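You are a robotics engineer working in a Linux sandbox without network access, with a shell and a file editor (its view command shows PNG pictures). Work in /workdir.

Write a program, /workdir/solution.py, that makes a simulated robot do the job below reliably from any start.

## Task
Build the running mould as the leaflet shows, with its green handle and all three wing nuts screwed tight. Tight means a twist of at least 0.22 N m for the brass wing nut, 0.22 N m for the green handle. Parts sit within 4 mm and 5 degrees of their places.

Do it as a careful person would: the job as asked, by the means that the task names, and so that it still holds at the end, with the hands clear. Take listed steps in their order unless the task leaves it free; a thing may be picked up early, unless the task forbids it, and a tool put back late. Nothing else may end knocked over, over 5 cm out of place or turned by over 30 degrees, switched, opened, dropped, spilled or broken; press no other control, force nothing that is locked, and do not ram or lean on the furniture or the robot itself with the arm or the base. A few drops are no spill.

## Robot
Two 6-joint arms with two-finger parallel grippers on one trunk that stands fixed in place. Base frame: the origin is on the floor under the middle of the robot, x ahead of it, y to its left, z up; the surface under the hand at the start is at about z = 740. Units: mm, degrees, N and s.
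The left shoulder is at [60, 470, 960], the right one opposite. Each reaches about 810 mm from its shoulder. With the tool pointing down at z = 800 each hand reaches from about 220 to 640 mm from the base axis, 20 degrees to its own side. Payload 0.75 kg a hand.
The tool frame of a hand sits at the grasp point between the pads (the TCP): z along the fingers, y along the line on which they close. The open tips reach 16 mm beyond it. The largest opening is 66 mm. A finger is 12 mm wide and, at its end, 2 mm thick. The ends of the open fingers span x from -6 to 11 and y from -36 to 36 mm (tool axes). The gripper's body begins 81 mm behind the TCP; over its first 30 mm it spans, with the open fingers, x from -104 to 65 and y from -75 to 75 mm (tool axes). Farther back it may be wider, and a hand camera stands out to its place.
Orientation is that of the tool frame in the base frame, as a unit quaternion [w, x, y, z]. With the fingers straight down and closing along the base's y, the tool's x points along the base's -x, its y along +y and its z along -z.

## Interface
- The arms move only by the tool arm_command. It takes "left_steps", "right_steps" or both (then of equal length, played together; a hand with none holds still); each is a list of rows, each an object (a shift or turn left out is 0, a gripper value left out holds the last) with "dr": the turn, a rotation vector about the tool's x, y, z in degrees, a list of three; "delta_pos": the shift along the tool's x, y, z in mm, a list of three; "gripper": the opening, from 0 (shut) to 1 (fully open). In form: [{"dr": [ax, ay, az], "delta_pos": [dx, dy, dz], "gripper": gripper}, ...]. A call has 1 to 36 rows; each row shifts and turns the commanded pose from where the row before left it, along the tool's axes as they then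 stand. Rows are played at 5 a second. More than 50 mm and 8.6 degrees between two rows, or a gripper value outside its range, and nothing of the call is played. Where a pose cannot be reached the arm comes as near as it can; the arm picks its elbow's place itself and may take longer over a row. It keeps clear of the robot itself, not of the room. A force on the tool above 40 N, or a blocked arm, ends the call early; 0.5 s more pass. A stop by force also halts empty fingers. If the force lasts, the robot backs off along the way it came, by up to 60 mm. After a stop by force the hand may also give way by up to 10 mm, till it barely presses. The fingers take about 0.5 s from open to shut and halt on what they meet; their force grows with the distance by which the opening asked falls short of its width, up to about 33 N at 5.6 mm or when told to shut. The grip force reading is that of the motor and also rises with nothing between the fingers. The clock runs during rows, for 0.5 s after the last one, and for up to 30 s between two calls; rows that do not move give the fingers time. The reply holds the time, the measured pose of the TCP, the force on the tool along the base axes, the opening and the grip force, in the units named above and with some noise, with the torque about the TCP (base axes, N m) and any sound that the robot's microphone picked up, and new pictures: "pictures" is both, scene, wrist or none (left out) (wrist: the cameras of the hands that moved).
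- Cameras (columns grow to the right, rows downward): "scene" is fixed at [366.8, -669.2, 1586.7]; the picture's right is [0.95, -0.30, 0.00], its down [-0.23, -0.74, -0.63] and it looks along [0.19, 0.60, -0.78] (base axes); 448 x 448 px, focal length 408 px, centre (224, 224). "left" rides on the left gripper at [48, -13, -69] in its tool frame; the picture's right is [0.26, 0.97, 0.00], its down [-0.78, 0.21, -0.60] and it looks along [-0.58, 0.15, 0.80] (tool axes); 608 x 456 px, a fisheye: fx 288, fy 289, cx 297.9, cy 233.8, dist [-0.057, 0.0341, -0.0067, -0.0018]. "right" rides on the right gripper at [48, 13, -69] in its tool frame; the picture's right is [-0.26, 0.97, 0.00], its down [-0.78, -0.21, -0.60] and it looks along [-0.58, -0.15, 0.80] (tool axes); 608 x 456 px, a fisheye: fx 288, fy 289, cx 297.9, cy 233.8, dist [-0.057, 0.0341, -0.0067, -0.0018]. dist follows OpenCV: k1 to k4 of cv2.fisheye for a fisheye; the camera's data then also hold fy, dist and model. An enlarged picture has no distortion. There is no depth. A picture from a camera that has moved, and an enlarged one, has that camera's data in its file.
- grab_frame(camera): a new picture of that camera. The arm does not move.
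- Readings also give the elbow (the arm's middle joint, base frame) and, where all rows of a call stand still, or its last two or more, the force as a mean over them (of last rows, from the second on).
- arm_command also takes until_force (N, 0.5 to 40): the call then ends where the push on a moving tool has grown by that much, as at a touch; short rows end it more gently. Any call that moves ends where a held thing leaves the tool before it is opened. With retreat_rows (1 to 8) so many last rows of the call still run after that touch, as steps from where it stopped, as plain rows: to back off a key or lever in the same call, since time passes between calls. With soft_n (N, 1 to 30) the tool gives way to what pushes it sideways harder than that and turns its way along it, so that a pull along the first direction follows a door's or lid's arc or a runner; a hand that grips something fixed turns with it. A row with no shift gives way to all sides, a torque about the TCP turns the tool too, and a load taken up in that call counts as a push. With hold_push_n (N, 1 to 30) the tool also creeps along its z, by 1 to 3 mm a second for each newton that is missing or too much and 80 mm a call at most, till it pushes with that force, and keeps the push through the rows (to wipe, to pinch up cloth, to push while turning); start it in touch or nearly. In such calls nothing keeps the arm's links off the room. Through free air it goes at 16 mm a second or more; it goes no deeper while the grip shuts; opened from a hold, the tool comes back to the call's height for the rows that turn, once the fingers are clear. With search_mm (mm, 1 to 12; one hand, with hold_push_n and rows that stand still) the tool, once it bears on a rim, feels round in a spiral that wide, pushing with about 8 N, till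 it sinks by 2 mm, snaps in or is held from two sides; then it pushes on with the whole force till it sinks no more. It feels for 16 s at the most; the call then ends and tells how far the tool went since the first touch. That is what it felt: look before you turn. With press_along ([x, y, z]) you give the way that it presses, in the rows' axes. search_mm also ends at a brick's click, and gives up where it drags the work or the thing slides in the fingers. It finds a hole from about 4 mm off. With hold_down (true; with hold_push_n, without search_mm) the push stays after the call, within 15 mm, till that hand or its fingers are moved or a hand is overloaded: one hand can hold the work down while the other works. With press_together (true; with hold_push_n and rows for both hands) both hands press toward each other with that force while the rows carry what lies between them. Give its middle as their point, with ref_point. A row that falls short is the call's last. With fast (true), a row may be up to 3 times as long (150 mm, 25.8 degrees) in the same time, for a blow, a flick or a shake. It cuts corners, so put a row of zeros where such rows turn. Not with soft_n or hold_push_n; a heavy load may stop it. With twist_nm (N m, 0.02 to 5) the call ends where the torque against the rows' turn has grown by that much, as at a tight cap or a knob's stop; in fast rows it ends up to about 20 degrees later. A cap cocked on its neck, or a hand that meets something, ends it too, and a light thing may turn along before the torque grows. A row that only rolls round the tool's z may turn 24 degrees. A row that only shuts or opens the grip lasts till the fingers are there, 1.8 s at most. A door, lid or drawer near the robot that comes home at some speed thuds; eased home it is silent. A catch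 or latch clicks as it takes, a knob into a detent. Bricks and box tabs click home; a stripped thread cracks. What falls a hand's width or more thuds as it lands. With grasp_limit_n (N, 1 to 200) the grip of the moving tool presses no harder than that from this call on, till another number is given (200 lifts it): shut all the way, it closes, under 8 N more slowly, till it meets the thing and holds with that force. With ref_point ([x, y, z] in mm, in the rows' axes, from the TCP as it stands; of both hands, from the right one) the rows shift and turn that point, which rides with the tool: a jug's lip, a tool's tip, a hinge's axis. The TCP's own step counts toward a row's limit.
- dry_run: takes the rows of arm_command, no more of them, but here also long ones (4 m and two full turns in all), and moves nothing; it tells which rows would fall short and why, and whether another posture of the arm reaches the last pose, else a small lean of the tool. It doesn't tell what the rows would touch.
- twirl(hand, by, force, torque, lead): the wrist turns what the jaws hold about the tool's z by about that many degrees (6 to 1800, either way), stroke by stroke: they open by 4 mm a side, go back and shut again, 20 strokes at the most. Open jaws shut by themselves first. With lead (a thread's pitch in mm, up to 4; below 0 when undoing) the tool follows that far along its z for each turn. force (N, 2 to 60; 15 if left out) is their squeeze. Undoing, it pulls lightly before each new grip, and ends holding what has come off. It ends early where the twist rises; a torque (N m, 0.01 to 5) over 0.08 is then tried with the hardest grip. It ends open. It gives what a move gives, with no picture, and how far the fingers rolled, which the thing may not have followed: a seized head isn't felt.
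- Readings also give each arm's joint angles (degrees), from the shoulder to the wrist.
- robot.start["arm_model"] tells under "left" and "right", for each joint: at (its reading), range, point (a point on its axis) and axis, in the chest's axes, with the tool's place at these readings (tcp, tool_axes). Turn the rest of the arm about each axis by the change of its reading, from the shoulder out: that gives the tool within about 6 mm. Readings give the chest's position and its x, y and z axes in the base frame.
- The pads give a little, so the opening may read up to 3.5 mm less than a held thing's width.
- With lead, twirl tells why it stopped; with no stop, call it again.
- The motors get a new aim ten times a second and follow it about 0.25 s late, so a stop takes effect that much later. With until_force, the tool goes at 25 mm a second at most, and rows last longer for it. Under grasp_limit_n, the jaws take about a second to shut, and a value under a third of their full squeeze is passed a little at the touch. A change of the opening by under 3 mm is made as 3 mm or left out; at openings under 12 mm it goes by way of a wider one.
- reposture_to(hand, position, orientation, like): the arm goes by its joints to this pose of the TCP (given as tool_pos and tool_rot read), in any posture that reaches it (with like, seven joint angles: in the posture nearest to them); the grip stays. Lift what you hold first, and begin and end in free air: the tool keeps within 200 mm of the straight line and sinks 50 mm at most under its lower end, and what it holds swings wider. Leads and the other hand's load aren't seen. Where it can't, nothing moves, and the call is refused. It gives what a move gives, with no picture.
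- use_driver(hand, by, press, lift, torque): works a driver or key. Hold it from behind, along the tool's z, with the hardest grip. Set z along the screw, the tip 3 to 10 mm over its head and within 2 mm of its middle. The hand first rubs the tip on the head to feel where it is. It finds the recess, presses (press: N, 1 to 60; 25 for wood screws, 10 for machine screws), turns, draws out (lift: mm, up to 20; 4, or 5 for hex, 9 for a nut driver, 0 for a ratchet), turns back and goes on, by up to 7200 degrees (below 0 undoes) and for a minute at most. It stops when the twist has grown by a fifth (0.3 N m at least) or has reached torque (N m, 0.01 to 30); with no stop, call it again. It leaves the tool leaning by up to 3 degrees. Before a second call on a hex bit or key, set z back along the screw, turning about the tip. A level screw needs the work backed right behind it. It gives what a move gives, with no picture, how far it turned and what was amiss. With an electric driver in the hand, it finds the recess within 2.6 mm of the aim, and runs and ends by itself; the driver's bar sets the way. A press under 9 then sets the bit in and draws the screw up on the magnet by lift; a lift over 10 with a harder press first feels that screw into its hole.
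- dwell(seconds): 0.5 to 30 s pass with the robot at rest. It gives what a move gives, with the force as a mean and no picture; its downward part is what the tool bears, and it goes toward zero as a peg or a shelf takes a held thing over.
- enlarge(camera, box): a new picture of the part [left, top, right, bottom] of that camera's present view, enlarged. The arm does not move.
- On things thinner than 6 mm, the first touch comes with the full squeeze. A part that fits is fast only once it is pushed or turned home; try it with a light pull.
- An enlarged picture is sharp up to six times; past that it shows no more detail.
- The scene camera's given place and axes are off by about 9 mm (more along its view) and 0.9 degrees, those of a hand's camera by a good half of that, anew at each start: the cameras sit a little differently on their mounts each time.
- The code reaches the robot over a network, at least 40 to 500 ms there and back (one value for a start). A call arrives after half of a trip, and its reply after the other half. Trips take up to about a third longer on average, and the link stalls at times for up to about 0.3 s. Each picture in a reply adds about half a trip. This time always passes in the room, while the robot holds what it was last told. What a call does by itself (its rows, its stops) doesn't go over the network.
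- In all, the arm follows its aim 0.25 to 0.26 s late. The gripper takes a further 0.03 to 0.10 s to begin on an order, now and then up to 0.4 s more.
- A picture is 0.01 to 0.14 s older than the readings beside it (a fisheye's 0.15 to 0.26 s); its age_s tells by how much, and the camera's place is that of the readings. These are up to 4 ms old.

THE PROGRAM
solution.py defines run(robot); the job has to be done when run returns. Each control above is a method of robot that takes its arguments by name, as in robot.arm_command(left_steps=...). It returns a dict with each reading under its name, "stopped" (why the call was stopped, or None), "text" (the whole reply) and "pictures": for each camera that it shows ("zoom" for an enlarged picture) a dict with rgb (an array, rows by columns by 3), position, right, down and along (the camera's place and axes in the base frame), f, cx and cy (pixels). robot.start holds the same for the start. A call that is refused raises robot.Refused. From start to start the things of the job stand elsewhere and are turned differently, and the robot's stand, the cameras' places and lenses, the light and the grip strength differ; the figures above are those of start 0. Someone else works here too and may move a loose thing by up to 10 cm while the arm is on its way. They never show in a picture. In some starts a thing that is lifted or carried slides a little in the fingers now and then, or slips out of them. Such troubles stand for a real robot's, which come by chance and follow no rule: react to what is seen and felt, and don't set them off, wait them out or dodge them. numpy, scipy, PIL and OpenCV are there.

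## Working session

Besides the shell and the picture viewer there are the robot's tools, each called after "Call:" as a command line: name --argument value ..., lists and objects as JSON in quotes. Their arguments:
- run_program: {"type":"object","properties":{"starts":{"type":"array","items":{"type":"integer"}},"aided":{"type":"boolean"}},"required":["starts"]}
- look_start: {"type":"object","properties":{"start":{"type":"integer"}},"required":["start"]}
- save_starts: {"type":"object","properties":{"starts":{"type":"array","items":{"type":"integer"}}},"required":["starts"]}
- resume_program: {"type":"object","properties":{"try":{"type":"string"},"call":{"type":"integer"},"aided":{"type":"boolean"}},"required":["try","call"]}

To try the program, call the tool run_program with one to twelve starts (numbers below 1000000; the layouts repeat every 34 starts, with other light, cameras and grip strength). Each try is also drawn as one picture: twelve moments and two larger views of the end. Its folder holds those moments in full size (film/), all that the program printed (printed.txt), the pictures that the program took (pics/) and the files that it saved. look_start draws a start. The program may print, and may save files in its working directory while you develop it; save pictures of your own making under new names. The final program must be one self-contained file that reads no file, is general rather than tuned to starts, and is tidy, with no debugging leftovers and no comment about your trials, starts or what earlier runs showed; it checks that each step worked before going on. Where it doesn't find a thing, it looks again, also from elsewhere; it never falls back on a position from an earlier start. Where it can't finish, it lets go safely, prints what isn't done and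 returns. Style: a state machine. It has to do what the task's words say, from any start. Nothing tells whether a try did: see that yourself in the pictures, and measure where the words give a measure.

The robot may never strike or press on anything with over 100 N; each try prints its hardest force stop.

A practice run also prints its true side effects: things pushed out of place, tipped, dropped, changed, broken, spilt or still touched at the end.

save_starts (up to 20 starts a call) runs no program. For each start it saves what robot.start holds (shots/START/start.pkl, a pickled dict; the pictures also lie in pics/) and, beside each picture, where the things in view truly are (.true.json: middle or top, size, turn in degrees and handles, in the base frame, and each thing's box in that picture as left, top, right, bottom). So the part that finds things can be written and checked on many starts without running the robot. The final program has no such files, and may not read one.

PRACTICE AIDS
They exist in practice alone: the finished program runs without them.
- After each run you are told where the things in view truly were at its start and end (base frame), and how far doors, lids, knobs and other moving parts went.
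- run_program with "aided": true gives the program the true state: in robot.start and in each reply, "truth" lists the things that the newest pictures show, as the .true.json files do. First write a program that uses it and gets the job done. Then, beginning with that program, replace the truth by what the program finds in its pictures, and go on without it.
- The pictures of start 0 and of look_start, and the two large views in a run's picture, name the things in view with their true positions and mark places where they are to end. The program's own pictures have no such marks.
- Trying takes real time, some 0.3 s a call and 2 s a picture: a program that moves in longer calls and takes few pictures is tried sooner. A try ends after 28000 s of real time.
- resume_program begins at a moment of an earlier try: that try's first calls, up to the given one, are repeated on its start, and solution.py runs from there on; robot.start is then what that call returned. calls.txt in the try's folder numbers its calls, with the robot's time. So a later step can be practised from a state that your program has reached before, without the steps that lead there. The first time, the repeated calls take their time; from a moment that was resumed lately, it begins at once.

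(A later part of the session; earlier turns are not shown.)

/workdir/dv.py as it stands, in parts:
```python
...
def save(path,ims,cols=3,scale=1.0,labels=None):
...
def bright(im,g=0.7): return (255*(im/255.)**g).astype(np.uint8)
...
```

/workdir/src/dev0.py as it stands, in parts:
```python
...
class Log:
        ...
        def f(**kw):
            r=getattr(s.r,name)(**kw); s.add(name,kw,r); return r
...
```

```bash
cd /workdir; cat dv.py armfit.py src/kin0.py src/dev0.py src/vis0.py; cat ba_free.py
```

```text
import sys,pickle,glob,cv2,numpy as np
sys.path.insert(0,'/workdir/src')
np.set_printoptions(precision=2,suppress=True,linewidth=170)
def load(run,decode=True):
    out=[]
    with open(f'/workdir/runs/{run}/log.pkl','rb') as f:
        while True:
            try: n,name,kw,d=pickle.load(f)
            except EOFError: break
            if decode:
                for p in d.get('pictures',{}).values(): p['rgb']=cv2.imdecode(p['rgb'],1)
            d['_name']=name; d['_kw']=kw; d['_n']=n; out.append(d)
    return out
def save(path,ims,cols=3,scale=1.0,labels=None):
    ims=[cv2.resize(i,None,fx=scale,fy=scale,interpolation=cv2.INTER_AREA if scale<1 else cv2.INTER_CUBIC) for i in ims]
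    ims=[i if i.ndim==3 else np.dstack([i]*3) for i in ims]
    h=max(i.shape[0] for i in ims); w=max(i.shape[1] for i in ims); rows=-(-len(ims)//cols)
    M=np.zeros((h*rows,w*min(cols,len(ims)),3),np.uint8)
    for k,i in enumerate(ims):
        y,x=k//cols*h,k%cols*w; M[y:y+i.shape[0],x:x+i.shape[1]]=i
        if labels: cv2.putText(M,str(labels[k]),(x+3,y+14),0,0.45,(255,255,0),1)
    cv2.imwrite(path,M[...,::-1])
def bright(im,g=0.7): return (255*(im/255.)**g).astype(np.uint8)
from kin0 import *
def pin(p,P):
    c=(P-p['position'])@np.array([p['right'],p['down'],p['along']]).T
    return np.stack([p['f']*c[...,0]/c[...,2]+p['cx'],p['f']*c[...,1]/c[...,2]+p['cy']],-1)
def rect(p,T,o,a,b,ra,rb,s=5,proj=None,step=10):
    A,B=np.meshgrid(np.arange(ra[0],ra[1],1/s),np.arange(rb[1],rb[0],-1/s))
    P=np.array(o)+A[...,None]*np.array(a)+B[...,None]*np.array(b); P=P@T[:3,:3].T+T[:3,3]
    u=(proj or pin)(p,P).astype(np.float32)-0.5
    im=bright(cv2.remap(p['rgb'],u[...,0],u[...,1],cv2.INTER_CUBIC)); ov=im.copy()
    for x in range(int(np.ceil(ra[0]/step))*step,int(ra[1]),step):
        X=int((x-ra[0])*s); cv2.line(ov,(X,0),(X,9999),(255,255,255),1); cv2.putText(im,str(x),(X-8,10),0,0.35,(255,255,0))
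    for y in range(int(np.ceil(rb[0]/step))*step,int(rb[1]),step):
        Y=int((rb[1]-y)*s); cv2.line(ov,(0,Y),(9999,Y),(255,255,255),1); cv2.putText(im,str(y),(0,Y+4),0,0.35,(255,255,0))
    return cv2.addWeighted(im,0.8,ov,0.2,0)
def pnp(p,obj,img):
    K=np.array([[p['f'],0,p['cx']],[0,p['f'],p['cy']],[0,0,1]])
    ok,r,t=cv2.solvePnP(np.array(obj,float),np.array(img,float),K,None,flags=cv2.SOLVEPNP_SQPNP)
    return campose(p)@pose(cv2.Rodrigues(r)[0],t.ravel())
def back(p,u,z):
    d=np.array([p['right'],p['down'],p['along']]).T@[(u[0]-p['cx'])/p['f'],(u[1]-p['cy'])/p['f'],1]
    return p['position']+d*(z-p['position'][2])/d[2]
from dv import *
from vis0 import *
from scipy.optimize import least_squares
MOUNT={}
def chain(h,q):
    s=SIDE[h]; p0=np.array([60,-470.*s,960]); R=rz(s*q[0]); ax=[np.array([0,0,s*1.]),R[:,1]]; pt=[p0,p0]
    R=R@ry(q[1]); p1=p0+R@[59.55,0,300]; ax.append(R[:,1]); pt.append(p1)
    R=R@ry(q[2]); p2=p1+R@[0,0,300]; ax.append(s*R[:,2]); pt.append(p2)
    R=R@rz(s*q[3]); ax.append(R[:,1]); pt.append(p2); R=R@ry(q[4]); ax.append(s*R[:,2]); pt.append(p2)
    R=R@rz(s*q[5]); return np.array(ax),np.array(pt),pose(R,p2+R@[0,0,199.7])
def grav(h,q):
    ax,pt,T=chain(h,q)
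    ms=[(0.8,pt[1]+0.7*(pt[2]-pt[1]),1),(0.32,pt[2]+0.35*(pt[3]-pt[2]),2),(0.41,pt[2]+0.83*(pt[3]-pt[2]),3),(0.115,apply(T,[0,0,-153]),4),(0.25,apply(T,[0,0,-115]),5),(0.6,apply(T,[-10,0,-80]),5)]
    return np.array([sum(ax[j]@np.cross((c-pt[j])/1000,[0,0,-9.81*m]) for m,c,l in ms if l>=j) for j in range(6)])
def data(run):
    L=load(run,False); B=pickle.load(open(f'tmp/ba_{run}.pkl','rb')); D=[]
    for n,h,T,T0,c in B:
        k=n; d=L[n] if L[n]['_name']!='grab_frame' else L[n-1]; q=joints(d,h)
        while L[k]['_name'] in('grab_frame','dwell'): k-=1
        D.append(dict(n=n,h=h,T=T,T0=T0,c=c,q=q,dq=q-joints(L[k-1] if L[k-1]['_name']!='grab_frame' else L[k-2],h),small=d['_name']=='arm_command',g=grav(h,q),tool=tool(d,h),kw=d['_kw'],F=d[h+'_force']))
    for h in SIDE:
        C=[inv(fk(h,d['q']))@d['T0'] for d in D if d['h']==h]
        MOUNT[h]=pose(Rot.from_matrix([c[:3,:3] for c in C]).mean().as_matrix(),np.mean([c[:3,3] for c in C],0))
    for d in D:
        s=ik(d['h'],d['T0']@inv(MOUNT[d['h']])); 
        d['qc']=min(s,key=lambda x:abs(x-d['q']).sum())
    return D
def gauge(x,T):
    p=T[:3,3]-[450,0,740]; return pose(rz(x[2])@T[:3,:3],(1+x[3]/100)*(rz(x[2])@p)+[450+x[0],x[1],740])
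def fit(D,feat,npar,show=True,extra=None):
    def one(x,d):
        a=x[4:].reshape(2,-1)[int(d['h']=='right')]
        F=fk(d['h'],d['qc']+feat(a[6:],d))
        if extra: F=extra(a[6:],d,F)
        E=inv(F@pose(rmat(a[3:6]),a[:3])@MOUNT[d['h']])@gauge(x,d['T'])
        E=MOUNT[d['h']]@E@inv(MOUNT[d['h']])
        return np.r_[E[:3,3],rvec(E[:3,:3])]
    W=np.r_[1,1,1,3,3,3]
    s=least_squares(lambda x:np.r_[np.concatenate([one(x,d)*W for d in D]),x*0.02],np.zeros(4+2*(6+npar)),loss='soft_l1')
    E=np.array([one(s.x,d) for d in D])
    if show: print('rms',E.std(0),'gauge',s.x[:4]); print(s.x[4:].reshape(2,-1))
    return s.x,E
if __name__=='__main__':
  for run in sys.argv[1:]:
    D=[d for d in data(run) if not d['small'] and d['c']>300]; print(run,MOUNT['left'][:3,3],rvec(MOUNT['left'][:3,:3]),MOUNT['right'][:3,3],rvec(MOUNT['right'][:3,:3]))
    print('raw',np.array([np.r_[d['T'][:3,3]-d['T0'][:3,3],rvec(d['T'][:3,:3]@d['T0'][:3,:3].T)] for d in D]).std(0))
    fit(D,lambda a,d:a,6)
    fit(D,lambda a,d:a[:6]+a[6:]*d['g'],12)
    fit(D,lambda a,d:a[:6]+a[6:12]*d['g']+a[12:]*np.sign(d['dq']),18)
    fit(D,lambda a,d:a[:6]+a[6:12]*d['g']+a[12:18]*np.sign(d['dq'])+a[18:]*np.tanh(d['g']/0.03),24)
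def fuse(h,q,T):
    ax,pt,F=chain(h,q); J=np.r_[np.cross(ax,F[:3,3]-pt).T*np.pi/180,ax.T]; r=np.r_[T[:3,3]-F[:3,3],rvec(T[:3,:3]@F[:3,:3].T)]
    W=1/np.r_[[0.1]*3,[0.035]*3]**2
    return q+np.linalg.solve(J.T@(J*W[:,None])+np.eye(6)/0.03**2,J.T@(W*r))
import numpy as np
from scipy.spatial.transform import Rotation as Rot
def rx(a):
    c,s=np.cos(np.radians(a)),np.sin(np.radians(a)); return np.array([[1,0,0],[0,c,-s],[0,s,c]])
def ry(a):
    c,s=np.cos(np.radians(a)),np.sin(np.radians(a)); return np.array([[c,0,s],[0,1,0],[-s,0,c]])
def rz(a):
    c,s=np.cos(np.radians(a)),np.sin(np.radians(a)); return np.array([[c,-s,0],[s,c,0],[0,0,1]])
def pose(R=None,p=None):
    T=np.eye(4)
    if R is not None: T[:3,:3]=R
    if p is not None: T[:3,3]=p
    return T
def inv(T): return pose(T[:3,:3].T,-T[:3,:3].T@T[:3,3])
def rvec(R): return np.degrees(Rot.from_matrix(R).as_rotvec())
def rmat(v): return Rot.from_rotvec(np.radians(v)).as_matrix()
SIDE={'left':-1,'right':1}
def fk(h,q):
    s=SIDE[h]; p=np.array([60,-470.*s,960])
    R=rz(s*q[0])@ry(q[1]); p=p+R@[59.55,0,300]
    R=R@ry(q[2]); p=p+R@[0,0,300]
    R=R@rz(s*q[3])@ry(q[4])@rz(s*q[5])
    return pose(R,p+R@[0,0,199.7])
LIM=np.array([[-175,175],[-104,70],[2,178],[-175,175],[-105,126],[-175,175]],float)
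def ik(h,T):
    s=SIDE[h]; w=T[:3,3]-T[:3,2]*199.7-[60,-470.*s,960]
    a=np.degrees(np.arctan2(w[1],w[0])); r=np.hypot(w[0],w[1]); d=np.hypot(r,w[2])
    L1=np.hypot(59.55,300); off=np.degrees(np.arctan2(59.55,300))
    c=(d*d-L1*L1-300**2)/(2*L1*300)
    if abs(c)>1: return []
    e=np.arccos(c); q2=np.degrees(np.arctan2(r,w[2])-np.arctan2(300*np.sin(e),L1+300*np.cos(e)))-off
    q3=np.degrees(e)+off
    M=(rz(a)@ry(q2+q3)).T@T[:3,:3]
    out=[]
    for g in (1,-1):
        q5=np.degrees(np.arctan2(g*np.hypot(M[0,2],M[1,2]),M[2,2]))
        q4=np.degrees(np.arctan2(g*M[1,2],g*M[0,2])); q6=np.degrees(np.arctan2(g*M[2,1],-g*M[2,0]))
        q=np.array([s*a,q2,q3,s*q4,q5,s*q6])
        if np.all(q>=LIM[:,0]) and np.all(q<=LIM[:,1]): out.append(q)
    return out
def tool(r,h):
    w,x,y,z=r[h+'_tool_rot']
    return pose(Rot.from_quat([x,y,z,w]).as_matrix(),r[h+'_tool_pos'])
def joints(r,h): return np.delete(np.array(r[h+'_joint angles'],float),2)
def campose(p): return pose(np.array([p['right'],p['down'],p['along']]).T,p['position'])
import pickle, cv2
class Log:
    def __init__(s,robot): s.r=robot; s.n=0; s.all=[]; s.Refused=robot.Refused; s.start=robot.start; s.add('start',{},robot.start)
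    def add(s,name,kw,r):
        d={k:v for k,v in r.items() if k!='pictures'}
        d['pictures']={c:{k:(v if k!='rgb' else cv2.imencode('.png',v)[1]) for k,v in p.items()} for c,p in (r.get('pictures') or {}).items()}
        with open('log.pkl','ab') as f: pickle.dump((s.n,name,kw,d),f)
        s.n+=1
    def __getattr__(s,name):
        def f(**kw):
            r=getattr(s.r,name)(**kw); s.add(name,kw,r); return r
        return f
def quat(R):
    x,y,z,w=Rot.from_matrix(R).as_quat(); return [float(w),float(x),float(y),float(z)]
def repost(robot,h,T,qnow):
    sols=ik(h,T)
    if not sols: print('no ik',h,T[:3,3]); return None
    q=min(sols,key=lambda q:np.abs(q-qnow).sum())
    try:
        return robot.reposture_to(hand=h,position=[float(v) for v in T[:3,3]],orientation=quat(T[:3,:3]),like=[float(v) for v in np.insert(q,2,0)])
    except robot.Refused as e: print('refused',e); return None
DOWN=np.diag([-1.,1,-1])
def fish(p,P):
    c=(np.atleast_2d(P)-p['position'])@np.array([p['right'],p['down'],p['along']]).T
    r=np.hypot(c[:,0],c[:,1]); t=np.arctan2(r,c[:,2]); k=p['dist']
    d=t*(1+k[0]*t**2+k[1]*t**4+k[2]*t**6+k[3]*t**8)/np.maximum(r,1e-9)
    return np.c_[p['f']*d*c[:,0]+p['cx'],p['fy']*d*c[:,1]+p['cy']]
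def apply(T,P): return np.asarray(P)@T[:3,:3].T+T[:3,3]
def unit(v): return v/np.linalg.norm(v)
def chain(h,q):
    s=SIDE[h]; p0=np.array([60,-470.*s,960]); R=rz(s*q[0]); ax=[np.array([0,0,s*1.]),R[:,1]]; pt=[p0,p0]
    R=R@ry(q[1]); p1=p0+R@[59.55,0,300]; ax.append(R[:,1]); pt.append(p1)
    R=R@ry(q[2]); p2=p1+R@[0,0,300]; ax.append(s*R[:,2]); pt.append(p2)
    R=R@rz(s*q[3]); ax.append(R[:,1]); pt.append(p2); R=R@ry(q[4]); ax.append(s*R[:,2]); pt.append(p2)
    R=R@rz(s*q[5]); return np.array(ax),np.array(pt),pose(R,p2+R@[0,0,199.7])
def grav(h,q):
    ax,pt,T=chain(h,q)
    ms=[(0.8,pt[1]+0.7*(pt[2]-pt[1]),1),(0.32,pt[2]+0.35*(pt[3]-pt[2]),2),(0.41,pt[2]+0.83*(pt[3]-pt[2]),3),(0.115,apply(T,[0,0,-153]),4),(0.25,apply(T,[0,0,-115]),5),(0.6,apply(T,[-10,0,-80]),5)]
    return np.array([sum(ax[j]@np.cross((c-pt[j])/1000,[0,0,-9.81*m]) for m,c,l in ms if l>=j) for j in range(6)])
import cv2, numpy as np
from kin0 import *
TABLE=740.
def unit(v):
    v=np.asarray(v,float); return v/np.maximum(np.linalg.norm(v,axis=-1,keepdims=True),1e-12)
def apply(T,P): return np.asarray(P)@T[:3,:3].T+T[:3,3]
class View:
    def __init__(s,pic,T=None):
        s.rgb=pic['rgb']; s.T=campose(pic) if T is None else T
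        s.f=np.array([pic['f'],pic.get('fy',pic['f'])]); s.c=np.array([pic['cx'],pic['cy']])-0.5; s.dist=pic.get('dist')
        s.size=np.array(s.rgb.shape[1::-1])
    def pix(s,C):
        if s.dist is None:
            return C[...,:2]/np.maximum(C[...,2:],1e-3)*s.f+s.c
        r=np.hypot(C[...,0],C[...,1]); t=np.arctan2(r,C[...,2]); k=s.dist; t2=np.minimum(t*t,1.8)
        d=t*(1+t2*(k[0]+t2*(k[1]+t2*(k[2]+t2*k[3]))))/np.maximum(r,1e-9)
        return C[...,:2]*d[...,None]*s.f+s.c
    def project(s,P): return s.pix((P-s.T[:3,3])@s.T[:3,:3])
    def local(s,u):
        m=(u-s.c)/s.f
        if s.dist is None: return unit(np.concatenate([m,np.ones_like(m[...,:1])],-1))
        d=np.maximum(np.linalg.norm(m,axis=-1,keepdims=True),1e-9); t=d; k=s.dist
        for _ in range(6):
            t2=np.minimum(t*t,1.8); t=d/(1+t2*(k[0]+t2*(k[1]+t2*(k[2]+t2*k[3]))))
        return np.concatenate([m/d*np.sin(t),np.cos(t)],-1)
    def ground(s,u,z=TABLE):
        d=s.local(u)@s.T[:3,:3].T
        return s.T[:3,3]+d*((z-s.T[2,3])/np.minimum(d[...,2:],-1e-3))
def bench_texture(v):
    L=np.log(cv2.GaussianBlur(v.rgb.astype(np.float32),(0,0),0.8)+4)
    teal=(L[...,1]+L[...,2])/2-L[...,0]; bg=L[...,2]-L[...,1]
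    core=(teal>0.3)&(L[...,1]>np.log(35))&(bg>-0.2)
    if core.sum()<500: return L[...,0]*0,core
    t0=np.median(teal[core]); b0=np.median(bg[core])
    core=(teal>0.4*t0)&(L[...,1]>np.log(35))&(bg>b0-0.25)
    K=lambda n:cv2.getStructuringElement(cv2.MORPH_ELLIPSE,(n,n))
    m=cv2.morphologyEx(core.astype(np.uint8),cv2.MORPH_OPEN,K(3))
    m=cv2.morphologyEx(m,cv2.MORPH_CLOSE,K(11))
    bad=((teal<-0.1)|(bg<b0-0.35)|(L[...,1]<np.log(30))).astype(np.uint8)
    m=cv2.erode(m&~cv2.morphologyEx(bad,cv2.MORPH_OPEN,K(2)),K(7))
    return L[...,0],m>0
RES=1.25
GX,GY=np.meshgrid(np.arange(150,900,RES),np.arange(-800,800,RES),indexing='ij')
GRID=np.stack([GX,GY,GX*0+TABLE],-1).astype(np.float32)
def ortho(v):
    if not hasattr(v,'tex'): v.tex,v.bench=bench_texture(v)
    G=GRID[::4,::4]; 
    u=v.project(G.astype(float)).astype(np.float32)
    ii,jj=np.meshgrid(np.arange(GX.shape[0],dtype=np.float32)/4,np.arange(GX.shape[1],dtype=np.float32)/4,indexing='ij')
    d=np.linalg.norm(G-v.T[:3,3],axis=-1); foot=(d*d/(v.T[2,3]-TABLE)/v.f[0]).astype(np.float32)
    u=cv2.remap(u,jj,ii,cv2.INTER_LINEAR,borderMode=cv2.BORDER_REPLICATE); foot=cv2.remap(foot,jj,ii,cv2.INTER_LINEAR,borderMode=cv2.BORDER_REPLICATE)
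    t=cv2.remap(v.tex,u,None,cv2.INTER_LINEAR)
    m=(cv2.remap(v.bench.astype(np.uint8),u,None,cv2.INTER_NEAREST)>0)&(foot<3.2)
    w=m.astype(np.float32); g=lambda a,s:cv2.GaussianBlur(a,(0,0),s)
    t=(g(t*w,1.0)/(g(w,1.0)+1e-4)-g(t*w,7)/(g(w,7)+1e-4))*w
    return t,w
def match_patches(A,B,reach,half=14,stride=22,least=0.6):
    (ta,wa),(tb,wb)=A,B; n=2*half+1
    ok=(cv2.blur(wa,(n,n))>0.93)&(cv2.blur(wb,(n,n))>(0.93 if reach<10 else 0.5))
    out=[]; e=half+reach
    for i,j in np.argwhere(ok[e:-e:stride,e:-e:stride])*stride+e:
        c=cv2.matchTemplate(tb[i-e:i+e+1,j-e:j+e+1],ta[i-half:i+half+1,j-half:j+half+1],cv2.TM_CCOEFF_NORMED)
        a,b=np.unravel_index(c.argmax(),c.shape)
        if not(least<c[a,b]<0.9999) or min(a,b)==0 or max(a,b)==2*reach: continue
        g=np.array([c[a+1,b]-c[a-1,b],c[a,b+1]-c[a,b-1]])/2; x=(c[a+1,b+1]+c[a-1,b-1]-c[a+1,b-1]-c[a-1,b+1])/4
        H=-np.array([[c[a+1,b]+c[a-1,b]-2*c[a,b],x],[x,c[a,b+1]+c[a,b-1]-2*c[a,b]]])
        if np.linalg.eigvalsh(H)[0]<0.015: continue
        d=np.linalg.solve(H,g)+[a-reach,b-reach]
        out.append([i,j,i+d[0],j+d[1]])
    if len(out)<8: return None
    out=np.array(out)*RES+[150,-800,150,-800]
    H,inl=cv2.findHomography(out[:,:2],out[:,2:],cv2.RANSAC,2.0 if reach>=10 else 1.0)
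    if H is None or inl.sum()<8: return None
    out=out[inl.ravel()>0]; z=np.full((len(out),1),TABLE)
    return np.hstack([out[:,:2],z]),np.hstack([out[:,2:],z])
from dv import *
from vis0 import *
import time, scipy.sparse as sp
def bump(T,x): return pose(Rot.from_rotvec(x[3:]).as_matrix()@T[:3,:3],T[:3,3]+x[:3])
def solve(V,M,T0,it=6):
    n=len(V)
    for k in range(it):
        H=np.zeros((6*n,6*n)); g=np.zeros(6*n); tot=[]
        for i,j,ui,uj in M:
            def res():
                return (V[j].project(V[i].ground(ui))-uj).ravel()
            r=res(); J=np.zeros((len(r),12))
            for a,c in enumerate((i,j)):
                T=V[c].T
                for b in range(6):
                    e=np.zeros(6); e[b]=1e-4; V[c].T=bump(T,e); J[:,6*a+b]=(res()-r)/1e-4
                V[c].T=T
            w=1/(1+(r/(0.6 if k>2 else 8))**2)/0.3**2; idx=np.r_[6*i:6*i+6,6*j:6*j+6]
            H[np.ix_(idx,idx)]+=J.T@(J*w[:,None]); g[idx]+=J.T@(w*r); tot.append(r)
        for i in range(n):
            d=np.r_[V[i].T[:3,3]-T0[i][:3,3],Rot.from_matrix(V[i].T[:3,:3]@T0[i][:3,:3].T).as_rotvec()]
            w=1/np.r_[[8.]*3,[0.08]*3]**2; H[range(6*i,6*i+6),range(6*i,6*i+6)]+=w; g[6*i:6*i+6]+=w*d
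        x=-np.linalg.solve(H,g)
        for i in range(n): V[i].T=bump(V[i].T,x[6*i:6*i+6])
    print('median px',np.median(np.abs(np.concatenate(tot))),len(M)); return np.sqrt(np.diag(np.linalg.inv(H))).reshape(n,6)
if __name__=='__main__':
    run=sys.argv[1]; L=load(run)
    items=[(d,h) for d in L[1:] for h in SIDE if h in d['pictures']]
    V=[View(d['pictures'][h]) for d,h in items]; T0=[v.T.copy() for v in V]; rng=np.random.default_rng(0)
    for reach in (36,12,4):
        t=time.time(); O=[]
        for v in V: a,w=ortho(v); O.append((a.astype(np.float16),w.astype(np.uint8)))
        S=np.array([o[1][::16,::16].ravel() for o in O],float); ov=S@S.T; M=[]; f=lambda o:(o[0].astype(np.float32),o[1].astype(np.float32))
        for i in range(len(V)):
            p=ov[i]**2+1e-9; p[i]=0
            for j in rng.choice(len(V),6,replace=False,p=p/p.sum()):
                m=match_patches(f(O[i]),f(O[j]),reach)
                if m: M.append((i,j,V[i].project(m[0]),V[j].project(m[1])))
        sd=solve(V,M,T0); print(reach,time.time()-t,flush=True)
    cnt=np.zeros(len(V),int)
    for i,j,a,b in M: cnt[i]+=len(a); cnt[j]+=len(a)
    pickle.dump([(d['_n'],h,v.T,T,c) for (d,h),v,T,c in zip(items,V,T0,cnt)],open(f'tmp/ba_{run}.pkl','wb'))
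    print(cnt)
```

```bash
cd /workdir; cat tmp/t.py; ls runs/004_start0 runs/004_start0/pics | head -80; cat shots/0/pics/*scene*.true.json | head -c 4000
```

```text
exec(open('/workdir/dims.py').read().replace("__name__=='__main__'","0"))
cal=pickle.load(open('tmp/cal.pkl','rb')); S=shapes(P0)
V=[v for v in views('004_start0',cal['006_start0']) if v.lens is None]
def put(n,c,yaw): return Body(n,S[n],pose(rz(yaw),np.array([c[0],c[1],740])-rz(yaw)@(S[n].centre*[1,1,0])))
B=[put('slipper',(542,8),-57),put('stock',(481,213),-78),put('rest',(456,308),-93),put('template',(455,308),-93),put('brace',(476,-281),84)]
B[3].T[2,3]+=12
dv.save('tmp/a.png',[draw(V[i],B,k=1.4) for i in (2,5,7,8)],2)
runs/004_start0:
calls.txt
film
film.png
log.pkl
pics
printed.txt
solution.py

runs/004_start0/pics:
000_left.json
000_left.png
000_right.json
000_right.png
000_scene.json
000_scene.png
002_left.json
002_left.png
003_zoom.json
003_zoom.png
005_left.json
005_left.png
006_zoom.json
006_zoom.png
009_left.json
009_left.png
010_zoom.json
010_zoom.png
012_left.json
012_left.png
013_zoom.json
013_zoom.png
016_left.json
016_left.png
017_zoom.json
017_zoom.png
019_left.json
019_left.png
020_zoom.json
020_zoom.png
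023_left.json
023_left.png
024_zoom.json
024_zoom.png
027_right.json
027_right.png
028_zoom.json
028_zoom.png
031_right.json
031_right.png
032_zoom.json
032_zoom.png
034_right.json
034_right.png
035_zoom.json
035_zoom.png
038_right.json
038_right.png
039_zoom.json
039_zoom.png
041_right.json
041_right.png
043_zoom.json
043_zoom.png
045_right.json
045_right.png
046_zoom.json
046_zoom.png
049_right.json
049_right.png
050_zoom.json
050_zoom.png
052_right.json
052_right.png
053_zoom.json
053_zoom.png
056_right.json
056_right.png
057_zoom.json
057_zoom.png
{"time_s": 0.0, "things": [{"name": "mould slipper", "centre": [542.0, 8.0, 791.0], "size": [260.0, 50.0, 103.0], "yaw": -57.0, "tilt": 0, "foot_top_z": [740.0, 843.0], "box": [171, 169, 259, 245]}, {"name": "mould stock", "centre": [481.0, 213.0, 791.0], "size": [18.0, 221.0, 103.0], "yaw": -78.0, "tilt": 0, "foot_top_z": [740.0, 843.0], "box": [133, 131, 208, 183]}, {"name": "zinc template", "centre": [455.0, 308.0, 789.0], "size": [23.0, 177.0, 70.0], "yaw": -93.0, "tilt": 0, "foot_top_z": [754.0, 824.0], "box": [153, 120, 187, 143]}, {"name": "red brace", "centre": [476.0, -281.0, 746.0], "size": [206.0, 24.0, 12.0], "yaw": 84.0, "tilt": 0, "foot_top_z": [740.0, 752.0], "box": [208, 274, 237, 363]}, {"name": "red brace", "centre": [578.0, -306.0, 746.0], "size": [206.0, 24.0, 12.0], "yaw": 95.0, "tilt": 0, "foot_top_z": [740.0, 752.0], "box": [246, 272, 297, 358]}, {"name": "green handle", "centre": [621.0, -153.0, 757.0], "size": [36.0, 36.0, 44.0], "yaw": 7.0, "tilt": 77, "foot_top_z": [734.0, 779.0], "box": [253, 243, 274, 259]}, {"name": "brass wing nut", "centre": [362.0, 53.0, 748.0], "size": [41.0, 15.0, 19.0], "yaw": -103.0, "tilt": 90, "foot_top_z": [740.0, 755.0], "box": [139, 209, 147, 222]}, {"name": "brass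 wing nut", "centre": [365.0, -423.0, 748.0], "size": [41.0, 15.0, 19.0], "yaw": -66.0, "tilt": 90, "foot_top_z": [740.0, 755.0], "box": [179, 387, 196, 406]}, {"name": "brass wing nut", "centre": [673.0, -384.0, 748.0], "size": [41.0, 15.0, 19.0], "yaw": -175.0, "tilt": 90, "foot_top_z": [740.0, 755.0], "box": [314, 325, 332, 338]}, {"name": "template rest", "centre": [456.0, 308.0, 781.0], "size": [60.0, 195.0, 82.0], "yaw": -93.0, "tilt": 0, "foot_top_z": [740.0, 822.0], "box": [126, 123, 190, 161]}]}
```

View /workdir/start0/pics/000_scene.png

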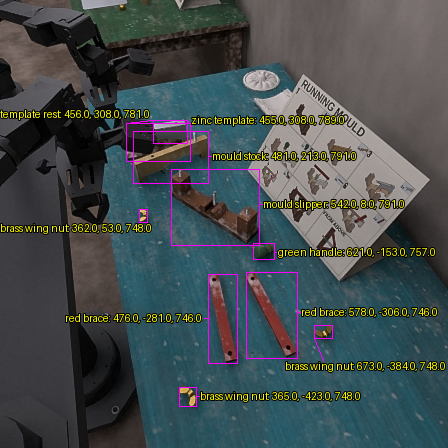

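```bash
cd /workdir; export OMP_NUM_THREADS=1 OPENBLAS_NUM_THREADS=1; python - <<'E'
import dv,cv2,glob
fs=sorted(glob.glob('runs/004_start0/pics/*zoom.png'))
ims=[dv.bright(cv2.imread(f)[...,::-1]) for f in fs]
dv.save('tmp/a.png',ims,4,0.8,[f'{i}:'+f[-12:-9] for i,f in enumerate(fs)])
E
```

```text
(no output)
```

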